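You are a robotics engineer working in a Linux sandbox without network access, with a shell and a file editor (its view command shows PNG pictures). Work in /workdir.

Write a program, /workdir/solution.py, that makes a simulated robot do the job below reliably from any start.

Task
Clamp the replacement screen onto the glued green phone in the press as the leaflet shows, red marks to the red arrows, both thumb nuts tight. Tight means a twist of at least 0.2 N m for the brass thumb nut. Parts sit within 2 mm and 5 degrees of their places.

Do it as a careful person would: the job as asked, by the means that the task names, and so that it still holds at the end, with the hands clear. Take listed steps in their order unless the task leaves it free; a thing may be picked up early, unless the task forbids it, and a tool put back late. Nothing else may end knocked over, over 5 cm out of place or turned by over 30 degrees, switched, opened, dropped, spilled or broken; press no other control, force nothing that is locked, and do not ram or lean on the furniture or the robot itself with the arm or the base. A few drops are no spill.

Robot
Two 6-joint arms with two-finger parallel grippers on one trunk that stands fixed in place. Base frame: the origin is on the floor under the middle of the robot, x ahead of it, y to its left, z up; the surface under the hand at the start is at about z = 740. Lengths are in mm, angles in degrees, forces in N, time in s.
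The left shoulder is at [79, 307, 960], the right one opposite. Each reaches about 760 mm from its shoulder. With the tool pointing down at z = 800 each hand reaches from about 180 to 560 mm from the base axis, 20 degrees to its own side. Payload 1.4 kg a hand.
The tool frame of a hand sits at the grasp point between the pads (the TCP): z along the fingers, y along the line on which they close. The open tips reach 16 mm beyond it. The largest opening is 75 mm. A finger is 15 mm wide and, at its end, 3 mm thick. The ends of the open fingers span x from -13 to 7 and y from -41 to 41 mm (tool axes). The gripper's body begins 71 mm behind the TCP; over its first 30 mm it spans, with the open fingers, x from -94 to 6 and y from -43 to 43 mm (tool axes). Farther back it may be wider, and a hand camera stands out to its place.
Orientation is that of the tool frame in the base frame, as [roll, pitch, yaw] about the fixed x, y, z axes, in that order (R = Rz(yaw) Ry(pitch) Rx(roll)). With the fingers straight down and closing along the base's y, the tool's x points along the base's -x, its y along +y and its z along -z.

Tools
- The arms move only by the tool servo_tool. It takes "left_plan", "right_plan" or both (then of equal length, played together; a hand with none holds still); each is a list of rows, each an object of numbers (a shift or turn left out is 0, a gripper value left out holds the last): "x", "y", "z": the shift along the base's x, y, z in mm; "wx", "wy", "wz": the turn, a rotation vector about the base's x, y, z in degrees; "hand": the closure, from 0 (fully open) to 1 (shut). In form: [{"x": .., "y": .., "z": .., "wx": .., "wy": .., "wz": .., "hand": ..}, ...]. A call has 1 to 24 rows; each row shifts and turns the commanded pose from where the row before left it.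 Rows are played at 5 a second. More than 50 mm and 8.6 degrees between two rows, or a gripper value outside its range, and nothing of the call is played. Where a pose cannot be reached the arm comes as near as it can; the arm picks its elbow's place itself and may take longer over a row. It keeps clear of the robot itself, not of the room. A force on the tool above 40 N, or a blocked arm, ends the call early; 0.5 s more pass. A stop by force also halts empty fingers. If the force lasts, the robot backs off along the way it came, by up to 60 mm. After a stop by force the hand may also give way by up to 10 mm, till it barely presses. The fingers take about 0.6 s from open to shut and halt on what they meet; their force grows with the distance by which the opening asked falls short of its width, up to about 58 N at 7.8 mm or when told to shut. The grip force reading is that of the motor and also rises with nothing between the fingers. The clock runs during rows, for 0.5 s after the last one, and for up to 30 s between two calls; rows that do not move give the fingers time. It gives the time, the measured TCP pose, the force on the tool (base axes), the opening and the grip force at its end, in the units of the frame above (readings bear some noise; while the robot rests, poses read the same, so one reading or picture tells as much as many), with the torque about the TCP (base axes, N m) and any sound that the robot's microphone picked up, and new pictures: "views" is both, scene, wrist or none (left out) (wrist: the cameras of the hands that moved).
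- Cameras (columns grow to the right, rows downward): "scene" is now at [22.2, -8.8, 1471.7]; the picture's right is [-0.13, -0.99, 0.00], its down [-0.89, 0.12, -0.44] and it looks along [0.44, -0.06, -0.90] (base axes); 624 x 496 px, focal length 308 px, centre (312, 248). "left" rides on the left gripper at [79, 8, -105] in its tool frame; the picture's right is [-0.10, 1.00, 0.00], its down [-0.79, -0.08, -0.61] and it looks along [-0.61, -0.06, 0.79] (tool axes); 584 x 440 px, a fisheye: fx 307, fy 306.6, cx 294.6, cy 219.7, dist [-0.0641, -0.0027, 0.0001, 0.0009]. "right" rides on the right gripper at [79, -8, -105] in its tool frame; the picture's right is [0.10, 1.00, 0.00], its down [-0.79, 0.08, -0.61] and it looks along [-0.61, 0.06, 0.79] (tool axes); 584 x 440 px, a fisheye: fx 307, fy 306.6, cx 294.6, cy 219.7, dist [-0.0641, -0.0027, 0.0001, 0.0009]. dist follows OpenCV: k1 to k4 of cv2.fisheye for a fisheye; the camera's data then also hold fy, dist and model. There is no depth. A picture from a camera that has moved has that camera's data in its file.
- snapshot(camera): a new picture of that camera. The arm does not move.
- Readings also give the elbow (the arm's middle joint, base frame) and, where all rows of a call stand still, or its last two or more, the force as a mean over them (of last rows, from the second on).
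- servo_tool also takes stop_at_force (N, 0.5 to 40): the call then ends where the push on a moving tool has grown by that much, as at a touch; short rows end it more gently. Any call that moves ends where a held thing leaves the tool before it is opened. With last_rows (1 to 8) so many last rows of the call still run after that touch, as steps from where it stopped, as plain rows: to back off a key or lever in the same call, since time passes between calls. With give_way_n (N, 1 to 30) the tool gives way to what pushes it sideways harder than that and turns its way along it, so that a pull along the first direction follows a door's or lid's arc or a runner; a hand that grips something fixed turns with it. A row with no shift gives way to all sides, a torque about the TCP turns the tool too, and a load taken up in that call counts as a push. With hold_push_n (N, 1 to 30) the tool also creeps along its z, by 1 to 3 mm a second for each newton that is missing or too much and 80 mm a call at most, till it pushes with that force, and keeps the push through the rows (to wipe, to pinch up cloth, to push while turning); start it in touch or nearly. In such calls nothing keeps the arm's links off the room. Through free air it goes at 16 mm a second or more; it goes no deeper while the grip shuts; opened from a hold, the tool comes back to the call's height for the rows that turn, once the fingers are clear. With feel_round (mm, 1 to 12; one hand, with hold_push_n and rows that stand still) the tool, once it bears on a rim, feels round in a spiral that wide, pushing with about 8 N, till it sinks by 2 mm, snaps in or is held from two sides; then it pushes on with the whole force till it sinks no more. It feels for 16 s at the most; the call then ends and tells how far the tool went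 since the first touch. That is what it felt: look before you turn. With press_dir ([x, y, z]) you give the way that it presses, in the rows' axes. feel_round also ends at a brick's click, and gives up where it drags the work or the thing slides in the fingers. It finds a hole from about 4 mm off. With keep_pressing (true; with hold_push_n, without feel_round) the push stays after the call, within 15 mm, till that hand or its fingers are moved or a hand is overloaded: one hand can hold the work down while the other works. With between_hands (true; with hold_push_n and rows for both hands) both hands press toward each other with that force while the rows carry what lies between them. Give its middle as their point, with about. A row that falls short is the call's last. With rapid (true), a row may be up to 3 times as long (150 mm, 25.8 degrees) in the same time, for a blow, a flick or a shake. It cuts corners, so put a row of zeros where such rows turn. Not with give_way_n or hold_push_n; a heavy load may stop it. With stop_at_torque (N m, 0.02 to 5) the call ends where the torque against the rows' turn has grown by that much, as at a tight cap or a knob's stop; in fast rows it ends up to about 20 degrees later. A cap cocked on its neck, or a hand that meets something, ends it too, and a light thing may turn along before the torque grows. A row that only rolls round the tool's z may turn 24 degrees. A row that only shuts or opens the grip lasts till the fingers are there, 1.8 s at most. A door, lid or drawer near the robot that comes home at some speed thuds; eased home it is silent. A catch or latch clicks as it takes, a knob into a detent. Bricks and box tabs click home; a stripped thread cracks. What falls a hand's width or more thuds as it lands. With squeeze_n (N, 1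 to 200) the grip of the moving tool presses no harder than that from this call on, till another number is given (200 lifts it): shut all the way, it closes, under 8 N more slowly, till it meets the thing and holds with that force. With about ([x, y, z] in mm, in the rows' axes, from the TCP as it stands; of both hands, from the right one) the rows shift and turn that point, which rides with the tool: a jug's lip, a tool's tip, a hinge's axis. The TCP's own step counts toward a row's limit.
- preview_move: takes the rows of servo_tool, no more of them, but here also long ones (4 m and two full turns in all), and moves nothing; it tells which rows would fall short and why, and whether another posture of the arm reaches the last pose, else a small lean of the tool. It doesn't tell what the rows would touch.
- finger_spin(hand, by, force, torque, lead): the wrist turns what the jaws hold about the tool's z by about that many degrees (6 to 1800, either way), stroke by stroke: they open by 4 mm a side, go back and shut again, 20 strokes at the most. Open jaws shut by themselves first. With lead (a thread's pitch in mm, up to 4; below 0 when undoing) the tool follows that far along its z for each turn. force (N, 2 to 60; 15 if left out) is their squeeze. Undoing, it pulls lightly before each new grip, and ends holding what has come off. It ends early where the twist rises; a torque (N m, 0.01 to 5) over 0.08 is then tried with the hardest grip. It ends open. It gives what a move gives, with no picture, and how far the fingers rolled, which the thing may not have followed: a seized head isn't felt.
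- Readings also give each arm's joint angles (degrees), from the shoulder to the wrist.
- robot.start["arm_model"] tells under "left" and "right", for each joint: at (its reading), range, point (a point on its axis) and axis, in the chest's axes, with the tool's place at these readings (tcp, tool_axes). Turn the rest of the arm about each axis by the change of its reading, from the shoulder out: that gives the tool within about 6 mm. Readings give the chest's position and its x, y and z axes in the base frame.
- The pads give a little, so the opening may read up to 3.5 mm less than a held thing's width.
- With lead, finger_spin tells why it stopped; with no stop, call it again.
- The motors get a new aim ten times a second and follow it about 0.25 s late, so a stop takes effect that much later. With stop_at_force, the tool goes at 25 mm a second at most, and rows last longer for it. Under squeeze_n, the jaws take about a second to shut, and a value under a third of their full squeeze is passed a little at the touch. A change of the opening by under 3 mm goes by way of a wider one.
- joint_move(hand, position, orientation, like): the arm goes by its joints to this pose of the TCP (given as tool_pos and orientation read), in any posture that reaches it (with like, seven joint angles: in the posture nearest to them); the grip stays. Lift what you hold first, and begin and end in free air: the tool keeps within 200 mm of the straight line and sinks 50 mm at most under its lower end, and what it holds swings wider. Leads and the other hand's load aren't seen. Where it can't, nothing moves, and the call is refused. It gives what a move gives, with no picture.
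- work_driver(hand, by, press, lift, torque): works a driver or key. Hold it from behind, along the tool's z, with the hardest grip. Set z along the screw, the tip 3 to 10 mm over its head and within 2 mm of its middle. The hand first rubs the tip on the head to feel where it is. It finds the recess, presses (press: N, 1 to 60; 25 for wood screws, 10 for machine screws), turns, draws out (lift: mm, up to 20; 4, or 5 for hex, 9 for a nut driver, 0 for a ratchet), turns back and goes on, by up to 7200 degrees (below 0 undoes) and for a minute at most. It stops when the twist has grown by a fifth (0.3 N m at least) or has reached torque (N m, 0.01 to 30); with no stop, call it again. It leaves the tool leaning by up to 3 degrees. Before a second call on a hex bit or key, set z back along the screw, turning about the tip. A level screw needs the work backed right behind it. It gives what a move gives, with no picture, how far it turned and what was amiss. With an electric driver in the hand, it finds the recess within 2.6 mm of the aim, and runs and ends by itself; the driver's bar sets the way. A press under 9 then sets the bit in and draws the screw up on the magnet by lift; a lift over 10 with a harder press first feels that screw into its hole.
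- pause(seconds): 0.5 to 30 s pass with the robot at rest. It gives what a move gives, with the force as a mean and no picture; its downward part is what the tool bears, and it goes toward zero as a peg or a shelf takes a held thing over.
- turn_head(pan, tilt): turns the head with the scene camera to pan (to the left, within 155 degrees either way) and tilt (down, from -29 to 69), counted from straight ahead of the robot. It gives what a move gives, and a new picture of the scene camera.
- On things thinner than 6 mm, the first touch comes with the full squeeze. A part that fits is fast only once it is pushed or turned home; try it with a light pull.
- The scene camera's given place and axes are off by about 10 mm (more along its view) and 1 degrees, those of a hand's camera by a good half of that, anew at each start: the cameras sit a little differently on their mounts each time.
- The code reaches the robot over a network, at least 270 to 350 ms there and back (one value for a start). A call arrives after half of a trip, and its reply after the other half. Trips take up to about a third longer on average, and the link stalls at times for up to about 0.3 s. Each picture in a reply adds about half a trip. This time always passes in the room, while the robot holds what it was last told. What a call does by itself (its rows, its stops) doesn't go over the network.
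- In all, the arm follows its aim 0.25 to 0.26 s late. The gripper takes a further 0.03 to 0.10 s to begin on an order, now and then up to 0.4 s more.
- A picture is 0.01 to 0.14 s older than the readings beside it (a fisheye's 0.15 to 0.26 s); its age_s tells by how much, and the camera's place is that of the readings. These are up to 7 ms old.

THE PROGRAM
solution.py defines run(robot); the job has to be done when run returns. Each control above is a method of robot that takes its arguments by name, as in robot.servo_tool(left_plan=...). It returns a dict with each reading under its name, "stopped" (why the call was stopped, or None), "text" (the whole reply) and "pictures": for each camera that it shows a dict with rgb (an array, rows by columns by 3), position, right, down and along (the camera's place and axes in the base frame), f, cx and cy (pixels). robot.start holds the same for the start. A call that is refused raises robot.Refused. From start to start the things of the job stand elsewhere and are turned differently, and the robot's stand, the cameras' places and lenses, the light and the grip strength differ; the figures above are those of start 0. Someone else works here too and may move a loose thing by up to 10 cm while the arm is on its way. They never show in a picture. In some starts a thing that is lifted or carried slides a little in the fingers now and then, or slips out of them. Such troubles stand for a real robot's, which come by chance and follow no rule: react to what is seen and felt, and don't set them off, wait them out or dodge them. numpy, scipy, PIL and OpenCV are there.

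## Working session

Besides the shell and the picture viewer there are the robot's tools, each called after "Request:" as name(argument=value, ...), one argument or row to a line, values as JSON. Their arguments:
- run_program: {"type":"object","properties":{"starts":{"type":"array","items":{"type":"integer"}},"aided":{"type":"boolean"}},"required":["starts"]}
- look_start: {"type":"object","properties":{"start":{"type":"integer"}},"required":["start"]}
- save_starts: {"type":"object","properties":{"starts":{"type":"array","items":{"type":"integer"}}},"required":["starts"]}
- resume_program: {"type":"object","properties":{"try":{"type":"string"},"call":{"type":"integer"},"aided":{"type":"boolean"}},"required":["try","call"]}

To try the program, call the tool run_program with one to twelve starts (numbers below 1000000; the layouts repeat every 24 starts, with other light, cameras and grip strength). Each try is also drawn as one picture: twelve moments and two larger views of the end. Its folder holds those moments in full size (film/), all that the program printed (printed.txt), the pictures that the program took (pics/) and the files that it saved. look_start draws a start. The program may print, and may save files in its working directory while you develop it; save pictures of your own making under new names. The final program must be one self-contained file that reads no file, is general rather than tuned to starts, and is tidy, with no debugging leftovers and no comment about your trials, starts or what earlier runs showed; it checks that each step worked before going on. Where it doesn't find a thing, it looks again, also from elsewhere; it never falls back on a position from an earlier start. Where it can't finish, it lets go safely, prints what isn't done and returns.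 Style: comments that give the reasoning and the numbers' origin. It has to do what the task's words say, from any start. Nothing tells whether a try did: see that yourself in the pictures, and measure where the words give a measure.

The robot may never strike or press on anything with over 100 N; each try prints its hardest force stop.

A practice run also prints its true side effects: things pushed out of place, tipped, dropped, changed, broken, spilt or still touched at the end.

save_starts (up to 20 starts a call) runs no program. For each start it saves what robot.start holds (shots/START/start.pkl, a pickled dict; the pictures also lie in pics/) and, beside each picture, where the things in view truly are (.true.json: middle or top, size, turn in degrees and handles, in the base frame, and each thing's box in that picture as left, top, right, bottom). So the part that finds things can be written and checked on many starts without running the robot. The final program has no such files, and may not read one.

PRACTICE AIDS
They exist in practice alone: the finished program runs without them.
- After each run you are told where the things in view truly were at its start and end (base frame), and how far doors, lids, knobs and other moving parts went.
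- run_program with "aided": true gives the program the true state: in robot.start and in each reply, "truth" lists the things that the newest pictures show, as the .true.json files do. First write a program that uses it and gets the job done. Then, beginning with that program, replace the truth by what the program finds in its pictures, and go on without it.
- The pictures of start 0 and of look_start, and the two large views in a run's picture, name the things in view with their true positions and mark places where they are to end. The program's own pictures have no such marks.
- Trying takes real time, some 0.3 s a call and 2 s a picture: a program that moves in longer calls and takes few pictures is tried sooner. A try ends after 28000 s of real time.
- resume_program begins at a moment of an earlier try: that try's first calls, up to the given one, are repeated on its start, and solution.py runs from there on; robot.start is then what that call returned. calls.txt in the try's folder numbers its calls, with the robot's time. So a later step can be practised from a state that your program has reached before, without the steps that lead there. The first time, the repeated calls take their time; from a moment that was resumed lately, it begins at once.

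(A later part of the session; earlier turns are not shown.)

```bash
cd /workdir && ls && wc -l src/*.py dev/dbg.py && cat src/10_geom.py src/20_things.py
```

```text
dev
pics
runs
shots
solution.py
src
src_v1
src_v2
start0
view
  108 src/10_geom.py
  146 src/20_things.py
  160 src/30_vision.py
  252 src/40_arm.py
  244 src/50_job.py
  297 src/60_steps.py
   59 dev/dbg.py
 1266 total
import itertools
from collections import namedtuple

import cv2
import numpy as np
from scipy.spatial.transform import Rotation


class Trouble(Exception):
    """A step did not work out; the text says what was seen or felt."""


# ---------------------------------------------------------------- poses
# A pose is a 4x4 matrix. A "step" is six numbers: a shift (mm) and a rotation vector (degrees).

def pose(place=(0, 0, 0), axes=np.eye(3)):
    m = np.eye(4)
    m[:3, :3], m[:3, 3] = axes, place
    return m


def shift(x=0.0, y=0.0, z=0.0):
    return pose((x, y, z))


def turn(axis, degrees):
    c, s = np.cos(np.radians(degrees)), np.sin(np.radians(degrees))
    i, j = {'x': (1, 2), 'y': (2, 0), 'z': (0, 1)}[axis]
    m = np.eye(4)
    m[i, i], m[i, j], m[j, i], m[j, j] = c, -s, s, c
    return m


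def inv(m):
    return pose(-m[:3, :3].T @ m[:3, 3], m[:3, :3].T)


def carry(m, points):
    return np.asarray(points, float) @ m[:3, :3].T + m[:3, 3]


def from_step(step):
    return pose(step[:3], Rotation.from_rotvec(step[3:], degrees=True).as_matrix())


def to_step(m):
    return np.r_[m[:3, 3], Rotation.from_matrix(m[:3, :3]).as_rotvec(degrees=True)]


def step_map(m):
    """The matrix that rewrites a small step given in frame m as one in m's parent frame."""
    out = np.kron(np.eye(2), m[:3, :3])
    out[:3, 3:] = np.radians(np.cross(m[:3, 3], m[:3, :3].T).T)
    return out


def slopes_of(function, at):
    """The Jacobian, by small differences."""
    return np.array([function(at + step) - function(at) for step in np.eye(len(at)) * .01]).T / .01


def yaw_of(m):
    return np.degrees(np.arctan2(m[1, 0], m[0, 0]))


def tilt_of(m):
    return np.degrees(np.arccos(np.clip(m[2, 2], -1, 1)))


def flat(x, y, z, yaw=0.0):
    return shift(x, y, z) @ turn('z', yaw)


def level(m, height=None):
    """The same pose without its tilt, and at another height if one is given."""
    return flat(*m[:2, 3], m[2, 3] if height is None else height, yaw_of(m))


def wrap(degrees):
    return (degrees + 180) % 360 - 180


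def apart(a, b):
    """Level distance between two poses."""
    return float(np.hypot(*(a[:2, 3] - b[:2, 3])))


def direction(a, b):
    """The yaw that points from one pose to another."""
    x, y = b[:2, 3] - a[:2, 3]
    return np.degrees(np.arctan2(y, x))


def on_plane(plane, eye, thing):
    """Where, in a plane's x and y, the line of sight to a thing passes through it."""
    eye, thing = (inv(plane) @ eye)[:3, 3], (inv(plane) @ thing)[:3, 3]
    return (eye + (thing - eye) * eye[2] / (eye[2] - thing[2]))[:2]


def hull_of(*clouds):
    """The area, seen from above, that some point clouds span."""
    return cv2.convexHull(np.vstack(clouds)[:, :2].astype('f4'))


def outside(area, place):
    """How far a pose lies outside an area; below 0 within it."""
    return -cv2.pointPolygonTest(area, place[:2, 3].tolist(), True)

# ---------------------------------------------------------------- the things
# Sizes were measured in close pictures. Each thing's frame has its origin in the middle of its
# top face and x along its length; the red marks and the red arrows are at the -x end.

TABLE = 740.0           # height of the table, as the robot's description gives it
BOARD_TOP = TABLE + 6   # both boards are 6 mm thick ...
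RIB_TOP = TABLE + 13    # ... and carry each part on two ribs, 7 mm high and 6 wide
PRESS_TOP = TABLE + 14.5
RIB_X = 35.0
STUD_X, STUD_TOP = 78.0, 36.5
NUT_RADIUS, NUT_HEIGHT, NUT_HEAD = 13.6, 15.0, 10.5     # a knurled head on a narrower hub

# An outline is looked for in the mix of red, green and blue in which its inside is the brighter.
MIXES = {'light': (.33, .33, .33), 'dark': (-.4, -.4, -.2), 'red': (1, -.5, -.5), 'green': (-.5, 1, -.5),
         'not green': (.5, -1, .5), 'yellow': (.5, .5, -1), 'blue': (-1, 0, 1), 'not blue': (0, -.5, -.5),
         'brass': (.5, .5, -1), 'steel': (1, 0, -1)}
BRASS, STEEL = map(list(MIXES).index, ('brass', 'steel'))


def mixed(rgb, mix):
    grey = rgb @ np.array(list(MIXES.values())[mix], 'f4')
    if mix not in (BRASS, STEEL):
        return grey
    # Bare metal mirrors the room, from near black to near white: only its hue is to be trusted.
    return (np.maximum if mix == BRASS else np.minimum)(grey, 0) * 170 / (rgb.max(-1) + 30)


def box(x0, x1, y0, y1, radius=0.0):
    """Corners of a rectangle, anticlockwise, rounded if a radius is given."""
    r = radius
    middles = [(x1 - r, y1 - r), (x0 + r, y1 - r), (x0 + r, y0 + r), (x1 - r, y0 + r)]
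    return np.array([(x + r * np.cos(a), y + r * np.sin(a)) for k, (x, y) in enumerate(middles)
                     for a in np.radians(90 * k + np.linspace(0, 90, 4 if r else 1))])


def circle(x, y, radius, corners=12):
    a = np.linspace(0, 2 * np.pi, corners, endpoint=False)
    return (x, y) + radius / np.cos(np.pi / corners) * np.c_[np.cos(a), np.sin(a)]


def outline(corners, mix, z=0.0, wall=0.0, spacing=3.0):
    """Sample points along a level outline: place, direction, mix, height of the wall below."""
    corners = np.array(corners, float)
    if cv2.contourArea(corners.astype('f4'), True) < 0:
        corners = corners[::-1]
    samples = []
    for a, b in zip(corners, np.roll(corners, -1, 0)):
        length = np.linalg.norm(b - a)
        count = max(1, int(length / spacing))
        for t in (np.arange(count) + .5) / count:
            samples.append([*(a + t * (b - a)), z, *(b - a) / length, 0, list(MIXES).index(mix), wall])
    return samples


class Shape:
    """What the cameras can see of a thing: its rim, its thickness and its edges."""

    def __init__(self, name, rim, height, samples):
        self.name, self.rim, self.height = name, np.array(rim, float), height
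        self.length, self.width = np.ptp(self.rim, axis=0)
        samples = np.array(samples, float)
        self.points, self.along = samples[:, :3], samples[:, 3:6]
        self.mix, self.wall = samples[:, 6].astype(int), samples[:, 7]

    def at(self, place):
        """The thing's body, as a point cloud, when it has that pose."""
        top = np.array(outline(self.rim, 'light', spacing=6))[:, :3]
        return carry(place, np.r_[top, top - (0, 0, self.height)])


def press_shape():
    rim = box(-95, 95, -46, 46, 6)
    edges = outline(rim, 'dark', -.7, 14, 6)
    corner = np.array([(34, 37.5), (68, 37.5), (68, 12.5), (63, 12.5), (63, 30.5), (34, 30.5)])
    for side in (-1, 1):
        edges += outline(corner * (1, side), 'light', 4) + outline(corner * (-1, side), 'light', 4)
        edges += outline([(-91, 28.2 * side), (-91, 39.8 * side), (-78.4, 34 * side)], 'red', .1)
    return Shape('press', rim, 15, edges)


def phone_shape():
    rim = box(-62, 62, -29.5, 29.5, 7)
    return Shape('phone', rim, 7,
                 outline(rim, 'green', 0, 6) + outline(box(-60.2, 60.2, -27.7, 27.7, 5), 'not green', -.7)
                 + outline(box(-46.3, -29.2, -22.8, 2.9), 'red', -2.2) + outline(box(-56.8, -53.1, -7, 7), 'red', -2.2)
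                 + outline(box(-24.5, 41.7, -21.8, 21.8), 'dark', -2.2) + outline(box(46, 52.6, -7, 7), 'dark', -2.2))


def screen_shapes():
    """The whole screen, and only its red mark, slit and lens, which show on any background."""
    rim = box(-60, 60, -27.5, 27.5, 5)
    marks = (outline(box(-58.1, -49.45, -23.4, -10.7), 'red', spacing=1.5)
             + outline(box(-55, -53.35, -6.4, 6.4), 'light', spacing=1.5)
             + outline(circle(-54.15, 14.75, 1.3), 'light'))
    return Shape('screen', rim, 2, outline(rim, 'dark', 0, 2) + marks), Shape("screen's mark", rim, 2, marks)


def pad_shape():
    rim = box(-59, 59, -27, 27, 5)
    return Shape('pad', rim, 6, outline(rim, 'yellow', 0, 6))


def plate_shape():
    half = np.array([(61.3, -26.9), (87.7, -13), (87.7, 13), (61.3, 26.9)])
    rim = np.r_[half, -half]
    holes = [outline(circle(x, 0, 4), 'not blue') for x in (-STUD_X, STUD_X)]
    return Shape('plate', rim, 8, outline(rim, 'blue', 0, 8) + holes[0] + holes[1])


def nut_shape(aslant=(0, 0)):
    """aslant: how far beside the head's top its foot appears, if both are to be drawn on one plane."""
    rim = circle(0, 0, NUT_RADIUS, 36)
    silhouette = cv2.convexHull(np.r_[rim, rim + aslant].astype('f4'))[:, 0]
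    return Shape('nut', rim, NUT_HEIGHT, outline(silhouette, 'brass', -.4, NUT_HEAD) + outline(circle(0, 0, 3, 8), 'dark'))


def stud_shape():
    """A stud as it shows against the plate, on an upright plane (y up) through its hole's near edge."""
    rim = np.r_[[(-3, 9)], circle(0, 3, 2.9)[6:], [(3, 3), (3, 9)]]
    return Shape('stud', rim, 0, [sample for sample in outline(rim, 'steel', spacing=1) if sample[1] < 9])


def board_shape(name, length, width):
    rim = box(-length / 2, length / 2, -width / 2, width / 2, 8)
    return Shape(name, rim, 6, outline(rim, 'dark', -.5, 5, 6))


def finger_shape(opening):
    """The silhouette of both fingers in the tool frame: up the outside, over the tip, down the back."""
    line = np.array([(4.8, 24.9, -67), (7.2, 23.1, -50.1), (7, 7.5, -12.3), (6.9, 2.65, 15.8), (6, 0, 15.3),
                     (-4.4, 0, 15.4), (-16.7, -.1, 1), (-54.8, 2.5, -41)]) + (0, opening / 2, 0)
    samples = []
    for side in (1, -1):
        for a, b, count in zip(line * (1, side, 1), line[1:] * (1, side, 1), (5, 14, 14, 3, 4, 10, 14)):
            for t in np.linspace(0, 1, count + 4)[2:-2]:
                samples.append([*(a + t * (b - a)), *side * (b - a) / np.linalg.norm(b - a),
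                                list(MIXES).index('dark'), 0])
    return Shape('fingers', line[:, :2], 0, samples)


PRESS, STUD, NUT = press_shape(), stud_shape(), nut_shape()
PHONE, PAD, PLATE = phone_shape(), pad_shape(), plate_shape()
SCREEN, SCREEN_MARKS = screen_shapes()
GREY_BOARD, BLACK_BOARD = board_shape('grey board', 190, 220), board_shape('black board', 220, 260)
```

```bash
cd /workdir && cat src/30_vision.py
```

```text
# ---------------------------------------------------------------- pictures

class Fit:
    """A thing's pose in a camera's frame, how sure it is, and how well the edges agree."""

    def __init__(self, seen, information, hits, visible):
        self.seen, self.information, self.hits = seen, information, hits
        self.share = hits / max(visible, 1)


class Picture:
    def __init__(self, shot):
        self.rgb = shot['rgb'].astype('f4')
        axes = np.array([shot['right'], shot['down'], shot['along']]).T
        self.camera = pose(shot['position'], Rotation.from_matrix(axes).as_matrix())
        self.focal = np.array([shot['f'], shot.get('fy', shot['f'])])
        self.centre = np.array([shot['cx'], shot['cy']])
        self.dist = shot.get('dist')
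        # The lens blurs light, not grey values: only with the gamma undone does an edge stay put.
        self.light = 255 * (self.rgb / 255) ** 2.2
        self.hidden = np.ones(self.rgb.shape[:2], 'u1')
        self.hidden[3:-3, 3:-3] = 0
        if self.dist is not None:       # a fisheye's picture ends 300 px from its centre
            rows, columns = np.indices(self.hidden.shape)
            self.hidden[np.hypot(columns - self.centre[0], rows - self.centre[1]) > 300] = 1

    def pixels(self, points):
        """Where points given in the camera's frame lie in the picture."""
        if self.dist is None:
            return points[..., :2] / np.maximum(points[..., 2:], 1) * self.focal + self.centre
        radius = np.linalg.norm(points[..., :2], axis=-1, keepdims=True) + 1e-9
        angle = np.arctan2(radius, points[..., 2:])
        bent = angle * np.polyval([*self.dist[::-1], 1], angle ** 2)
        return points[..., :2] / radius * bent * self.focal + self.centre

    @staticmethod
    def sample(image, pixels, how=cv2.INTER_LINEAR):
        return cv2.remap(image, pixels.astype('f4'), None, how, borderMode=cv2.BORDER_REPLICATE)

    def mask(self, covers):
        """The pixels that are lost to the picture's border or to bodies (point clouds) in the way."""
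        hidden = np.zeros_like(self.hidden)
        for points in covers:
            cv2.fillConvexPoly(hidden, cv2.convexHull(self.pixels(points).round().astype('i4')), 1)
        return cv2.dilate(hidden, np.ones((5, 5), 'u1')) | self.hidden

    def edges_of(self, shape, seen):
        """A shape's edges for this view: a wall that faces the camera shows its foot as well."""
        foot = shape.points - shape.wall[:, None] * (0, 0, 1)
        facing = ((inv(seen)[:3, 3] - shape.points) * np.cross(shape.along, (0, 0, 1))).sum(1) > 0
        top_px, normal = self.normals(seen, shape.points, shape.along)
        wall_px = facing * np.abs(((self.pixels(carry(seen, foot)) - top_px) * normal).sum(1))
        # The two edges of a wall under 3 px wide blur into one, about halfway down.
        blurred = (wall_px > 0) & (wall_px < 3)
        top = np.where(blurred[:, None], (shape.points + foot) / 2, shape.points)
        both = wall_px >= 3
        weight = np.where(blurred, 1 / (1 + wall_px ** 2), np.where(both, .5, 1))
        mirrored = both & (shape.mix == BRASS)      # nothing sure parts a brass wall from its top
        return (np.r_[top, foot[both]], np.r_[shape.along, shape.along[both]],
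                np.r_[shape.mix, shape.mix[both]], np.r_[weight * ~mirrored, weight[both]])

    def normals(self, seen, points, along):
        px = self.pixels(carry(seen, points))
        d = self.pixels(carry(seen, points + .1 * along)) - px
        return px, d[:, ::-1] * (-1, 1) / (np.linalg.norm(d, axis=1, keepdims=True) + 1e-9)

    def find_edges(self, px, normal, mix, reach):
        """Along each outward normal, the offset (px) of the nearest strong step, and if there is one."""
        ticks = np.arange(-reach - 3, reach + 3.1, .5)
        line = px[:, None] + ticks[None, :, None] * normal[:, None]
        sideways = (normal[:, ::-1] * (-1, 1))[:, None]
        grey, light = np.zeros((2, len(px), len(ticks)))
        for m in set(mix):
            for aside in (-1, 0, 1):    # three lines side by side average the grain away
                spots = (line + aside * sideways)[mix == m]
                grey[mix == m] += mixed(self.sample(self.rgb, spots, cv2.INTER_CUBIC), m) / 3
                light[mix == m] += mixed(self.sample(self.rgb if m >= BRASS else self.light, spots, cv2.INTER_CUBIC), m)
        fall = grey[:, 4:-8] - grey[:, 8:-4]
        best = np.argmax(fall * np.exp(-.5 * (ticks[6:-6] / reach) ** 2), 1)
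        rows = np.arange(len(px))
        near = best[:, None] + 6 + np.arange(-4, 5)
        slope = light[rows[:, None], near - 1] - light[rows[:, None], near + 1]
        slope = np.maximum(slope - .4 * slope.max(1, keepdims=True), 1e-9)
        found = (fall[rows, best] > 4) & (best > 0) & (best < fall.shape[1] - 1)
        return (slope * ticks[near]).sum(1) / slope.sum(1), found

    def fit(self, shape, start, expected, spread, covers=(), reaches=(6, 4, 3, 2, 2)):
        """Draws a shape's edges onto the picture's. spread: covariance of a step from `expected`."""
        hidden, prior, seen = self.mask(covers), np.linalg.inv(spread), start
        for reach in reaches:
            points, along, mix, weight = self.edges_of(shape, seen)
            px, normal = self.normals(seen, points, along)
            visible = self.sample(hidden, px[None], cv2.INTER_NEAREST)[0] == 0
            offset, found = self.find_edges(px, normal, mix, reach)
            found &= visible
            slopes = np.array([((self.pixels(carry(seen @ from_step(step), points)) - px) * normal).sum(1)
                               for step in np.eye(6) * .01]).T / .01
            strayed, step = to_step(inv(expected) @ seen), np.zeros(6)
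            for scale in np.geomspace(reach, reach / 5, 5):     # outliers lose their say by and by
                say = found * weight / (1 + ((offset - slopes @ step) / scale) ** 2)
                information = slopes.T @ (slopes * say[:, None])
                step = np.linalg.solve(information + prior, slopes.T @ (say * offset) - prior @ strayed)
            seen = seen @ from_step(step)
        hit = found & (np.abs(offset - slopes @ step) < np.where(mix == BRASS, 1.6, .8))    # hues bleed
        return Fit(seen, information, weight[hit].sum(), weight[visible].sum())

    def from_above(self, plane, half_x, half_y, cell, covers=()):
        """The picture laid flat on a plane (given in the camera's frame); columns run along its x."""
        x, y = np.meshgrid(np.arange(-half_x, half_x, cell), np.arange(-half_y, half_y, cell))
        px = self.pixels(carry(plane, np.dstack([x, y, 0 * x])))
        return (self.sample(self.rgb, px, cv2.INTER_CUBIC),
                self.sample(self.mask(covers), px, cv2.INTER_NEAREST) == 0)

    def search(self, shape, plane, reach, yaws, cell, scales=(1,), covers=()):
        """Slides a shape's edges over a plane. Gives the best score (0 to 1) and its pose."""
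        size = int(np.linalg.norm(shape.points[:, :2], axis=1).max() * max(scales) / cell) + 2
        half = (np.ceil(np.array(reach) / cell) + size) * cell
        image, visible = self.from_above(plane, *half, cell, covers)
        used, slopes = sorted(set(shape.mix)), []
        for m in used:
            dy, dx = np.gradient(cv2.GaussianBlur(mixed(image, m), (0, 0), 1))
            # Above some 3 grey values a cell only the edge's direction counts, so the light doesn't.
            slopes += [(d * visible / np.sqrt(dx ** 2 + dy ** 2 + 9)).astype('f4') for d in (dx, dy)]
        layer = 2 * np.searchsorted(used, shape.mix)
        best = (-1, plane)
        for scale in scales:
            for yaw in yaws:
                column, row = (carry(turn('z', yaw), shape.points)[:, :2] * scale / cell + size).round().astype(int).T
                inward = carry(turn('z', yaw + 90), shape.along)
                pattern = np.zeros((len(slopes), 2 * size + 1, 2 * size + 1), 'f4')
                np.add.at(pattern, (layer, row, column), inward[:, 0])
                np.add.at(pattern, (layer + 1, row, column), inward[:, 1])
                scores = sum(cv2.matchTemplate(s, p, cv2.TM_CCORR) for s, p in zip(slopes, pattern))
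                _, score, _, where = cv2.minMaxLoc(scores / len(layer))
                if score > best[0]:
                    seen = plane @ flat(*((np.array(where) + size) * cell - half), 0, yaw)
                    seen[:3, 3] /= scale        # what looks larger is nearer
                    best = (score, seen)
        return best

    def nut_spots(self, plane, reach, covers=()):
        """Scores and poses of nut-sized discs that are yellower or brighter than all around them."""
        cell = 1.5
        image, visible = self.from_above(plane, *reach, cell, covers)
        red, green, blue = cv2.split(cv2.GaussianBlur(image, (0, 0), 2 / cell))
        looks = np.dstack([np.maximum(green - blue, 0) * 200 / (red + 30), np.minimum(red, green) * .6])

        def shifted(by):
            return np.roll(looks, np.round(by / cell).astype(int), (0, 1))

        steps = [np.maximum(shifted(8 * way) - shifted(21 * way), 0).sum(2) for way in circle(0, 0, 1)]
        hole = np.min([shifted(7 * way)[..., 1] for way in circle(0, 0, 1, 6)], 0) - looks[..., 1]
        # The leaflet shows nuts too, but on paper that is paler than the table.
        hue, light = np.median(looks[visible], 0)
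        paper = cv2.blur(((looks[..., 0] < .6 * hue) & (looks[..., 1] > light)).astype('f4'), (60, 60))
        scores = (np.sort(steps, 0)[:3].mean(0) + np.clip(hole, -15, 15)) * (visible & (red >= blue) & (paper < .25))
        peaks = np.argwhere((scores == cv2.dilate(scores, np.ones((25, 25)))) & (scores > 20))
        return sorted([(scores[tuple(peak)], plane @ shift(*(peak[::-1] * cell - reach))) for peak in peaks],
                      key=lambda spot: -spot[0])
```

```bash
cd /workdir && cat src/40_arm.py
```

```text
# ---------------------------------------------------------------- the arms
# Joints in this program's order: azimuth, shoulder, elbow, wrist pitch, wrist swing, roll.
# Link lengths and ranges are those of robot.start['arm_model'], the ranges less a margin.

UPPER_ARM, FOREARM, WRIST, HAND = 264.0, np.array([-60, 0, 245]), 74.0, np.array([44, 0, 166.3])
JOINT_LIMITS = np.array([140, 115, 165, 86.5, 80, 117])
FINGERTIP = np.array([1, 0, 15.4])      # middle of the flat tips, 11 mm long, in the tool frame
CLEAR = PRESS_TOP + STUD_TOP + 26       # a nut just set on stands 7 mm over its stud; the arm sags by 10
# Friction lets each joint trail its aim by about this much (degrees), going up and going down.
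LAG_UP, LAG_DOWN = np.array([(.17, .65, .35, .2, .35, .35), (-.17, -.95, -.3, -.35, -.35, -.35)])


def pinch(place, depth, yaw, tilt=0.0, lean=0.0):
    """The tool pose in which the fingertips' lowest corner is `depth` under a pose's origin. With no
    yaw the camera is on its -x side; tilt lowers the camera; lean raises one finger over the other."""
    middle = place @ shift(z=5.5 * np.sin(np.radians(tilt)) - depth)
    return middle @ turn('z', yaw) @ turn('x', lean) @ turn('y', 180 - tilt) @ shift(*-FINGERTIP)


def over(tool, height):
    return shift(z=height) @ tool


def aloft(tool):
    """A tool pose, raised so that the fingers and what they hold clear the studs."""
    return over(tool, max(0, CLEAR - carry(tool, FINGERTIP)[2]))


class Arm:
    """One arm. `joints` are the motors' readings; `offsets` is what the pictures say must be added
    to them to get the true posture; `anchor` shifts the result so that both arms and the scene camera
    agree on where the press is. Moves are queued as rows; Body.play sends them."""

    def __init__(self, name, start):
        self.name, self.side = name, 1 if name == 'left' else -1
        self.root, self.anchor = shift(60, 300 * self.side, start['chest position'][2]), np.eye(4)
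        self.rows = []
        # The shape in the fingers, its pose in the tool frame, and where it lay.
        self.load = self.held = self.taken_from = None
        # Six joint offsets (degrees) and x, y and yaw of the thing last watched, with their covariance.
        self.belief, self.doubt, self.watched = np.zeros(9), np.diag([1, 1, 2, 4, 4, 4, 1, 1, 1.]), None
        self.read(start)
        self.aim, self.last_learned = self.joints, self.joints
        self.mount = inv(self.tool) @ Picture(start['pictures'][name]).camera

    offsets = property(lambda self: self.belief[:6])
    foot = property(lambda self: self.anchor @ self.root)
    tool = property(lambda self: self.true_tool(self.joints))
    tips = property(lambda self: self.tool @ shift(*FINGERTIP))
    camera = property(lambda self: self.tool @ self.mount)

    def read(self, reply):
        a = reply[self.name + '_joint angles']
        q = np.array([-self.side * a[0], a[1], a[3], a[4], self.side * (90 - a[5]), -self.side * a[6]])
        # The angles come in tenths of a degree, nearly 1 mm at the tool; its place is read finer.
        rest = reply[self.name + '_tool_pos'] - self.tool_at(q)[:3, 3]
        self.joints = self.goal = q + np.linalg.pinv(slopes_of(lambda q: self.tool_at(q)[:3, 3], q)) @ rest
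        self.opening = reply[self.name + '_gripper_width']
        self.force, self.torque = np.array(reply[self.name + '_force']), np.array(reply[self.name + '_torque'])

    def tool_at(self, q):
        return (self.root @ turn('z', q[0]) @ shift(20) @ turn('y', q[1]) @ shift(z=UPPER_ARM)
                @ turn('y', q[2]) @ shift(*FOREARM) @ turn('y', q[3]) @ shift(z=WRIST)
                @ turn('x', q[4]) @ turn('z', q[5]) @ shift(*HAND))

    def true_tool(self, q):
        return self.anchor @ self.tool_at(q + self.offsets)

    def solve(self, tool):
        """The readings at which the tool truly has this pose, and the arm's length to spare (mm)."""
        hand = inv(self.foot) @ tool @ shift(*-HAND)
        azimuth = np.degrees(np.arctan2(hand[1, 3], hand[0, 3]))
        hand = shift(-20) @ turn('z', -azimuth) @ hand
        pitch, swing = np.degrees([np.arctan2(hand[0, 2], hand[2, 2]) % (2 * np.pi), np.arcsin(-hand[1, 2])])
        roll = yaw_of(turn('x', -swing) @ turn('y', -pitch) @ hand)
        out, _, up = hand[:3, 3] - turn('y', pitch)[:3, 2] * WRIST
        span, forearm = np.hypot(out, up), np.linalg.norm(FOREARM)
        # The elbow is never quite straightened: what is too far is only pointed at.
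        bend = np.arccos(np.clip((span ** 2 - UPPER_ARM ** 2 - forearm ** 2) / (2 * UPPER_ARM * forearm), -1, .988))
        shoulder = np.degrees(np.arctan2(out, up) - np.arctan2(np.sin(bend), UPPER_ARM / forearm + np.cos(bend)))
        elbow = np.degrees(bend - np.arctan2(FOREARM[0], FOREARM[2]))
        q = np.array([azimuth, shoulder, elbow, pitch - shoulder - elbow, swing, roll])
        return q - self.offsets, UPPER_ARM + forearm - span

    def reaches(self, *tools, margin=4):
        """Whether the hand gets to all these poses and over them, with so many mm of arm to spare."""
        postures = map(self.solve, [*tools, *map(aloft, tools)])
        return all(spare > margin and (np.abs(q) < JOINT_LIMITS).all() for q, spare in postures)

    def bearing(self, place):
        return direction(self.foot, place)

    def go(self, tool, pace=1.0):
        """Queues a move by the joints. pace: the share of the longest row that is allowed."""
        goal, spare = self.solve(tool)
        if spare < -15 or (np.abs(goal) > JOINT_LIMITS + 6).any():
            raise Trouble(f'the {self.name} hand cannot reach {tool[:3, 3].round()}')
        return self.go_joints(np.clip(goal, -JOINT_LIMITS, JOINT_LIMITS), pace)

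    def rise(self):
        """Straight up, gently at first."""
        tool = self.true_tool(self.goal)
        if carry(tool, FINGERTIP)[2] < CLEAR - 14:
            self.go(over(tool, 12), .2)
        return self.go(aloft(tool))

    def travel(self, tool):
        """Up, across and down to a pose."""
        self.rise().go(aloft(tool), .99)
        return self.go(tool, .3) if carry(tool, FINGERTIP)[2] < CLEAR else self

    def go_joints(self, goal, pace=1.0):
        # Each joint is aimed beyond its goal by its lag. In small moves one that has stuck with
        # more than that keeps the excess, and one that is to stay keeps what it has.
        gap, lag = goal - self.goal, self.aim - self.goal
        if np.abs(gap).max() > 3:
            lag = np.clip(lag, LAG_DOWN, LAG_UP)
        lag = np.select([gap > .04, gap < -.04], [np.maximum(lag, LAG_UP), np.minimum(lag, LAG_DOWN)], lag)
        self.goal = goal
        return self.aim_at(np.clip(goal + lag, -JOINT_LIMITS - .8, JOINT_LIMITS + .8), pace)

    def aim_at(self, aim, pace):
        for count in itertools.count(1):
            ahead = np.linspace(1, 0, count + 1) ** (1 if pace >= 1 else 1.7)   # slow moves ease out
            tools = [self.tool_at(aim + share * (self.aim - aim)) for share in ahead]
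            steps = np.array([np.r_[b[:3, 3] - a[:3, 3], to_step(b @ inv(a))[3:]] for a, b in zip(tools, tools[1:])])
            if (np.linalg.norm(steps.reshape(-1, 2, 3), axis=2) < np.array([49, 8.5]) * pace).all():
                break
        self.rows += [dict(zip(('x', 'y', 'z', 'wx', 'wy', 'wz'), step.tolist())) for step in steps]
        self.aim = aim
        return self

    def slacken(self):
        """Takes back what the aim lies beyond the place where the arm is held."""
        return self.aim_at(self.joints, .3)

    def wait(self, rows=1):
        self.rows += [{} for _ in range(rows)]
        return self

    def open_to(self, width, rows=1):
        """Queues an opening (mm) and so many rows for the fingers to get there."""
        self.rows.append({'hand': float(np.clip(1 - width / 75, 0, 1))})
        return self.wait(rows - 1)

    def grips(self, width):
        """Whether shut fingers have halted on a thing that wide; the pads give by up to 3.5 mm."""
        return width - 3.5 < self.opening < width + 3

    def covers(self):
        """The fingers and the gripper's body, as point clouds in the camera's frame."""
        finger = np.r_[finger_shape(self.opening).points[:64], [(-55, self.opening / 2, -67)]]
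        body = np.array(outline(box(-94, 6, -50, 50), 'dark', -66, spacing=10))[:, :3]
        return [carry(inv(self.mount), cloud)
                for cloud in (finger, finger * (1, -1, 1), np.r_[body, body - (0, 0, 50)])]

    def find_mount(self, picture):
        """The camera sits some millimetres off its given place; its view of the fingers tells where."""
        fingers, given = finger_shape(self.opening), inv(self.mount)
        into_tool = step_map(self.mount)
        spread = into_tool @ np.diag(np.square([4, 4, 10, .3, .3, .3])) @ into_tool.T
        fits = [picture.fit(fingers, shift(x, y, z) @ given, given, spread, reaches=(10, 6, 3, 2))
                for x in (-8, 0, 8) for y in (-8, 0, 8) for z in (-14, 0, 14)]
        best = max(fits, key=lambda fit: fit.hits)
        return picture.fit(fingers, best.seen, given, spread)

    def learn(self, shape, fit, height):
        """A Kalman step: a thing at rest lies level at a known height and stays where it is."""
        def miss(belief):
            seen = self.tool_at(self.joints + belief[:6]) @ self.mount @ fit.seen
            return to_step(inv(flat(*belief[6:8], height, belief[8])) @ seen)

        # The links bend with the posture: about 0.3 degrees between far ones.
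        travel = np.linalg.norm((self.joints - self.last_learned) * (.3, 1, 1, 1, 1, .3))
        self.doubt[:6, :6] += np.eye(6) * min(travel / 60, 1) * .3 ** 2
        self.last_learned = self.joints
        for anew in (shape is not self.watched, True):
            belief, doubt = self.belief.copy(), self.doubt.copy()
            if anew:
                where = inv(self.anchor) @ self.camera @ fit.seen
                belief[6:] = *where[:2, 3], yaw_of(where)
                doubt[6:], doubt[:, 6:] = 0, 0
                doubt[6:, 6:] = np.eye(3) * 1e4
            slopes, off = slopes_of(miss, belief), miss(belief)
            # Noise: half a pixel on the edges, 0.08 degrees of play in the gears, and the sizes' errors.
            noise = (np.linalg.inv(fit.information * 4 + np.eye(6) * 1e-4)
                     + slopes[:, :6] @ slopes[:, :6].T * .08 ** 2 + np.diag(np.square([.3, .3, .5, .3, .3, .15])))
            weight = np.linalg.inv(slopes @ doubt @ slopes.T + noise)
            if off @ weight @ off < 30:     # else the thing has moved, or is not lying as thought
                gain = doubt @ slopes.T @ weight
                self.belief, self.doubt, self.watched = belief - gain @ off, doubt - gain @ slopes @ doubt, shape
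                return


class Body:
    """The robot: sends the arms' rows and keeps their readings up to date."""

    def __init__(self, robot):
        self.robot = robot
        self.arms = self.left, self.right = Arm('left', robot.start), Arm('right', robot.start)

    def take(self, reply):
        for arm in self.arms:
            arm.read(reply)
        return reply

    def play(self, **options):
        """Plays what is queued, both arms at once."""
        count = max(len(arm.rows) for arm in self.arms)
        plans = {arm: arm.wait(count - len(arm.rows)).rows for arm in self.arms if arm.rows}
        for arm in plans:
            arm.rows = []
        for first in range(0, count, 24):
            rows = {arm.name + '_plan': plan[first:first + 24] for arm, plan in plans.items()}
            reply = self.take(self.robot.servo_tool(**rows, **options))
            if reply['stopped'] or 'out of reach' in reply['text']:
                for arm in plans:
                    self.retake_aim(arm)
                raise Trouble(f"a move ended early ({reply['stopped'] or 'out of reach'})")

    def retake_aim(self, arm):
        """Rows count from the commanded pose, which a stop leaves unknown; joint_move sets it anew."""
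        arm.aim, tool = arm.joints, arm.tool_at(arm.joints)
        angles = Rotation.from_matrix(tool[:3, :3]).as_euler('xyz', degrees=True)
        try:
            self.take(self.robot.joint_move(hand=arm.name, position=tool[:3, 3].tolist(), orientation=angles.tolist()))
        except self.robot.Refused:
            pass        # the reading is within a few millimetres of it, which settle makes up for

    def settle(self, arm, tool, sideways=1.5, height=1.5, tries=6):
        """Corrects the aim, in free air, till the fingertips are within so many mm of a pose's."""
        def off(q):     # a turn about the vertical counts by what it does 60 mm away, a tilt by 20
            now = arm.true_tool(q)
            return np.r_[carry(now, FINGERTIP) - carry(tool, FINGERTIP), to_step(now @ inv(tool))[3:] * (.35, .35, 1)]

        self.play()
        for _ in range(tries):
            error = off(arm.joints)
            good = np.abs(error) < (sideways, sideways, height, height, height, sideways)
            if good.all():
                return
            slopes = slopes_of(off, arm.joints)
            if good[2:5].all() and np.abs(error).max() < 3.5:
                # The large joints stick and slip by millimetres, so the last bit is left to the wrist.
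                slopes[:, :3], slopes[2:5] = 0, 0
            step = np.linalg.solve(slopes.T @ slopes + .1 * np.eye(6), slopes.T @ error)
            arm.go_joints(arm.joints - step).wait()
            self.play()

    def picture(self, camera):
        return Picture(self.robot.snapshot(camera=camera)['pictures'][camera])
```

```bash
cd /workdir && cat src/50_job.py
```

```text
# ---------------------------------------------------------------- finding and handling things

# Per part: the board it waits on and how far up that board (mm); its top over the press's when in
# place; how far it slides down brackets or studs; how far the fingertips reach down its side; the
# height over its place at which it is let go; the squeeze (N). The fingertips reach below the thin
# screen and have to stay over the phone's rim, so the screen is let go a little higher.
Part = namedtuple('Part', 'board row top guide depth gap squeeze')
PARTS = {PHONE: Part(GREY_BOARD, -46, 7, 4, 5.5, .5, 30),
         SCREEN: Part(GREY_BOARD, 50, 7.5, 0, 3.3, 3.8, 20),
         PAD: Part(BLACK_BOARD, -4, 13, 0, 4.6, 2, 20),
         PLATE: Part(BLACK_BOARD, 84, 21, STUD_TOP - 13, 6.3, 1, 40)}
NUT_DEPTH = 8.0                         # of the fingertips, down a nut's knurled head, 10.5 mm high
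NUT_SLIDE = 9.0                         # of a nut down its stud, before the thread takes
FREE = (10, 10, 10, 4, 4, 4)            # how far (mm, degrees) a fit may stray when nothing is known,
LYING = (10, 10, .3, .4, .4, 4)         # when the thing's plane is known,
UPRIGHT = (10, 10, .1, .1, .1, .1)      # for a stud,
GRIPPED = (6, .15, 6, 3, 8, 3)          # and when it sits between the pads


class Bench(Body):
    """Knows where things are, and picks them up and sets them down."""

    def __init__(self, robot):
        super().__init__(robot)
        self.places = {}                # the last known pose of the press, the boards and the parts
        self.nuts = []                  # the poses of the nuts that lie loose
        self.stack = {}                 # the parts in the press, with their poses in its frame
        self.on_stud = {}               # per arm whose stud has its nut: that nut's top over the stud's
        self.pulled = {}                # how far each board has been shifted

    def park(self, *arms):
        """Beside the boards, where the scene camera sees past the arms."""
        for arm in arms:
            spot = arm.anchor @ shift(250, 470 * arm.side, 880)
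            arm.rise().go(pinch(spot, 0, arm.bearing(spot))).wait()

    def stud(self, arm):
        """The top of the stud on an arm's side."""
        studs = [self.places[PRESS] @ shift(x, 0, STUD_TOP) for x in (-STUD_X, STUD_X)]
        return shift(*max(studs, key=lambda stud: stud[1, 3] * arm.side)[:3, 3])

    def other(self, arm):
        return self.left if arm is self.right else self.right

    def arm_for(self, place):
        return min(self.arms, key=lambda arm: apart(arm.foot, place))

    def ground(self, place):
        """The height of the table, or of the board that covers it there."""
        boards = [hull_of(board.at(self.places[board])) for board in (GREY_BOARD, BLACK_BOARD)]
        return BOARD_TOP if min(outside(board, place) for board in boards) < 4 else TABLE

    def survey(self):
        """Finds all that lies loose with the scene camera, from other head poses if need be."""
        self.park(*self.arms)
        self.play()
        for pan, tilt in ((0, 58), (-15, 50), (15, 66)):
            picture = Picture(self.take(self.robot.turn_head(pan=pan, tilt=tilt))['pictures']['scene'])
            missing = self.find_things(picture)
            if not missing:
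                return
        raise Trouble(f'the {missing.name} is nowhere to be seen')

    def find_things(self, picture):
        """Notes the places of the things in a scene picture; gives the first that isn't there."""
        camera = picture.camera

        def find(shape, middle, height, reach, least):
            plane = inv(camera) @ shift(*middle[:2, 3], height)
            _, seen = picture.search(shape, plane, reach, np.arange(-180, 180, 5), 2.5)
            score, seen = picture.search(shape, seen, (8, 8), np.arange(-3, 4), 1.5, (.97, .985, 1, 1.015, 1.03))
            seen[:3, 3] *= (height - camera[2, 3]) / (camera[2, :3] @ seen[:3, 3])
            where = level(camera @ seen)
            if shape not in (PRESS, PHONE, SCREEN) and where[1, 0] > 0:     # both ends are alike
                where = where @ turn('z', 180)
            if score > least:
                self.places[shape] = where
            return score > least

        if not find(PRESS, shift(500), PRESS_TOP, (280, 400), .25):
            return PRESS
        loose = [shape for shape in PARTS if shape not in self.stack]
        for shape in loose:
            board = PARTS[shape].board
            if not find(shape, shift(500), RIB_TOP + shape.height, (280, 600), .25):
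                return shape
            if not find(board, self.places.get(board, self.places[shape]), BOARD_TOP, (130, 130), .4):
                return board
        covers = [shape.at(inv(camera) @ self.places[shape]) for shape in loose]
        covers += [NUT.at(inv(camera) @ self.stud(arm)) for arm in self.on_stud]
        spots = [camera @ seen for _, seen in picture.nut_spots(inv(camera) @ shift(500, 0, TABLE + 13), (320, 600), covers)]
        spots = [spot for spot in spots if apart(self.arm_for(spot).foot, spot) < 740 and abs(spot[1, 3]) < 580]
        self.nuts = [level(spot, self.ground(spot) + NUT_HEIGHT) for spot in spots[:2 - len(self.on_stud)]]
        return NUT if len(self.nuts) + len(self.on_stud) < 2 else None

    def look(self, arm):
        """Plays what is queued and takes the hand's picture, once the arm has come to rest."""
        if arm.rows:
            arm.wait()
        self.play()
        return self.picture(arm.name)

    def see(self, arm, picture, shape, guess, reach=6, stray=FREE, covers=()):
        """Fits a thing that lies within `reach` mm of the guess in a hand's picture."""
        covers = arm.covers() + [carry(inv(arm.camera), cloud) for cloud in covers]
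        expected, wide = inv(arm.camera) @ guess, reach > 10
        yaws = (0,) if shape in (NUT, STUD) else np.arange(-12, 13, 3) if wide else (-3, -1.5, 0, 1.5, 3)
        scales = (.92, .96, 1, 1.04, 1.08) if wide and stray is FREE else (1,)
        eye = inv(expected)[:3, 3]
        pattern = nut_shape(eye[:2] / eye[2] * NUT_HEAD) if shape is NUT else shape
        score, start = picture.search(pattern, expected, (reach, reach), yaws, 1.5 if wide else .8, scales, covers)
        fit = picture.fit(shape, start, expected if stray is GRIPPED else start, np.diag(np.square(stray)),
                          covers, (10, 7, 5, 4, 3, 2, 2) if wide else (5, 4, 3, 2, 2))
        self.note(arm, picture, shape, guess, fit, score)  #DEV
        if fit.share < (.4 if shape is NUT else .55) or fit.hits < .15 * len(shape.points):
            raise Trouble(f'the {shape.name} is not where it was expected')
        return fit

    def see_press(self, arm, picture, reach=6):
        press = self.places[PRESS]
        covers = [arm.load.at(arm.tool @ arm.held)] if arm.load else []
        if reach <= 10:
            covers += [shape.at(press @ seat) for shape, seat in self.stack.items()]
        fit = self.see(arm, picture, PRESS, press, reach, covers=covers)
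        arm.learn(PRESS, fit, PRESS_TOP)
        self.agree(arm, arm.camera @ fit.seen)
        return arm.camera @ fit.seen

    def agree(self, arm, press):
        """An arm's own idea of a place is off by up to 15 mm, so it is tied to the press."""
        arm.anchor = shift(*(self.places[PRESS] - press)[:2, 3]) @ arm.anchor
        self.places[PRESS] = flat(*self.places[PRESS][:3, 3], yaw_of(press))

    def see_part(self, arm, picture, shape, guess, reach):
        """The pose of a loose part. One that lies flat on its ribs also tells the arm its posture."""
        fit = self.see(arm, picture, shape, guess, reach)
        where = arm.camera @ fit.seen
        if abs(where[2, 3] - shape.height - RIB_TOP) < 4 and tilt_of(where) < 3 and self.ground(where) == BOARD_TOP:
            arm.learn(shape, fit, RIB_TOP + shape.height)
            return level(arm.camera @ fit.seen)
        return level(where) if tilt_of(where) < 2 else where

    def see_nut(self, arm, picture, guess, reach, covers=()):
        fit = self.see(arm, picture, NUT, guess, reach, LYING, covers)
        return shift(*(arm.camera @ fit.seen)[:2, 3], guess[2, 3])

    def see_load(self, arm, picture, reach=6):
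        """Measures how the held thing sits in the fingers."""
        guess = arm.tool @ shift(y=-arm.held[1, 3]) @ arm.held
        stray = LYING if arm.load is NUT else GRIPPED       # a nut is too small to show its distance
        arm.held = arm.mount @ self.see(arm, picture, arm.load, guess, reach, stray).seen

    def grasp(self, arm, tool, shape, where, squeeze):
        """Closes the fingers on a thing, from just above it, and lifts it."""
        self.settle(arm.go(tool, .15).wait(), tool, 2, .7 if shape is SCREEN else 1)
        arm.open_to(0, 3)
        self.play(squeeze_n=squeeze)
        if not arm.grips(shape.width):
            raise Trouble(f'the fingers shut to {arm.opening:.0f} mm, not on the {shape.name}')
        arm.load, arm.held, arm.taken_from = shape, inv(arm.tool) @ where, where
        arm.rise()

    def let_go(self, arm):
        arm.open_to(45 if arm.load is NUT else 75, 3).rise()
        arm.load = None

    def grip_on(self, arm, shape, where, tilt):
        """A tool pose across a part's middle, camera to the arm's own side; None if out of reach."""
        options = itertools.product((0, 3, -3, 6, -6, 9, -9, 12, -12), (0, 1.5, -1.5, 3, -3))
        for twist, lean in sorted(options, key=lambda option: abs(option[0]) + 3 * abs(option[1])):
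            tool = pinch(where, PARTS[shape].depth, 90 - 90 * arm.side + twist, tilt, lean)
            if arm.reaches(tool):
                return tool

    def reach_out(self, arm, depth, *places):
        """The least outward tilt with which a hand gets to all these places."""
        for tilt in range(0, 52, 3):
            if arm.reaches(*[pinch(place, depth, arm.bearing(place), tilt) for place in places], margin=10 - tilt / 7):
                return tilt
        return np.inf

    def pick_nut(self, arm, nut, tilt):
        """Picks up a loose nut, with the tool tilted outward by at least that much."""
        where = nut
        arm.open_to(45)
        for above, reach in ((60, 45), (18, 8)):
            tilt = max(tilt, self.reach_out(arm, NUT_DEPTH, where))
            if tilt == np.inf:
                raise Trouble('a nut lies out of reach')
            tool = over(pinch(where, NUT_DEPTH, arm.bearing(where), tilt), above)
            arm.travel(tool) if reach > 10 else arm.go(tool, .5)
            where = self.see_nut(arm, self.look(arm), where, reach)
        where = where @ turn('z', arm.bearing(where))
        self.grasp(arm, pinch(where, NUT_DEPTH, 0, tilt), NUT, where, 50)
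        self.nuts = [other for other in self.nuts if other is not nut]

    def set_down(self, arm, place):
        """Lays the held thing on the table, a board or its ribs."""
        tool = place @ inv(arm.held)
        self.settle(arm.travel(over(tool, 12)).go(over(tool, .5), .1).wait(), over(tool, .5), 3, 1.5, 3)
        self.let_go(arm)
        self.play()

    def shelve_nut(self, nut):
        """Moves a nut that is in the way, or far out, to the free front of the black board."""
        board = self.places[BLACK_BOARD]
        arm, others = self.arm_for(board), [other for other in self.nuts if other is not nut]
        spots = [shift(*carry(board, (x, y, NUT_HEIGHT))) for x, y in ((0, -85), (-80, -70), (80, -70))]
        spot = next(spot for spot in spots if all(apart(spot, other) > 50 for other in others))
        self.pick_nut(arm, nut, self.reach_out(arm, NUT_DEPTH, spot))
        self.set_down(arm, self.facing(arm, spot))
        self.nuts.append(spot)

    def facing(self, arm, place):
        """A pose for the held nut at a place, turned so that the tool points away from the arm's foot."""
        return place @ turn('z', arm.bearing(place) - yaw_of(inv(arm.held)) - 180)

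    def clear_way(self, *clouds):
        """Takes the loose nuts out of the area that these point clouds span."""
        for nut in list(self.nuts):
            if self.ground(nut) == TABLE and outside(hull_of(*clouds), nut) < NUT_RADIUS + 12:
                self.shelve_nut(nut)

    def drag(self, arms, move):
        """Shifts what these hands grip, and lets go. Gives the shift that was made."""
        starts, way = {arm: arm.tool for arm in arms}, move[:2, 3]
        for share in np.linspace(0, 1, int(np.linalg.norm(way) / 8) + 2)[1:]:
            for arm in arms:
                arm.go(shift(*way * share) @ starts[arm])
        for last in (False, False, True):
            for arm in arms:
                arm.wait()
            self.play()
            made = np.mean([(arm.tool - starts[arm])[:2, 3] for arm in arms], 0)
            print('drag', way, made, [arm.force for arm in arms])  #DEV
            # The soft arms trail by up to 20 mm, which is then added; much more means a hindrance.
            if last or not 6 < np.linalg.norm(way - made) < 40:
                break
            for arm in arms:
                arm.aim_at(arm.aim + arm.solve(move @ starts[arm])[0] - arm.joints, .15)
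        for arm in arms:        # unloaded first, or the hands would jump when they open
            arm.slacken().wait(2).open_to(45, 3).rise()
        self.play()
        return shift(*made)
```

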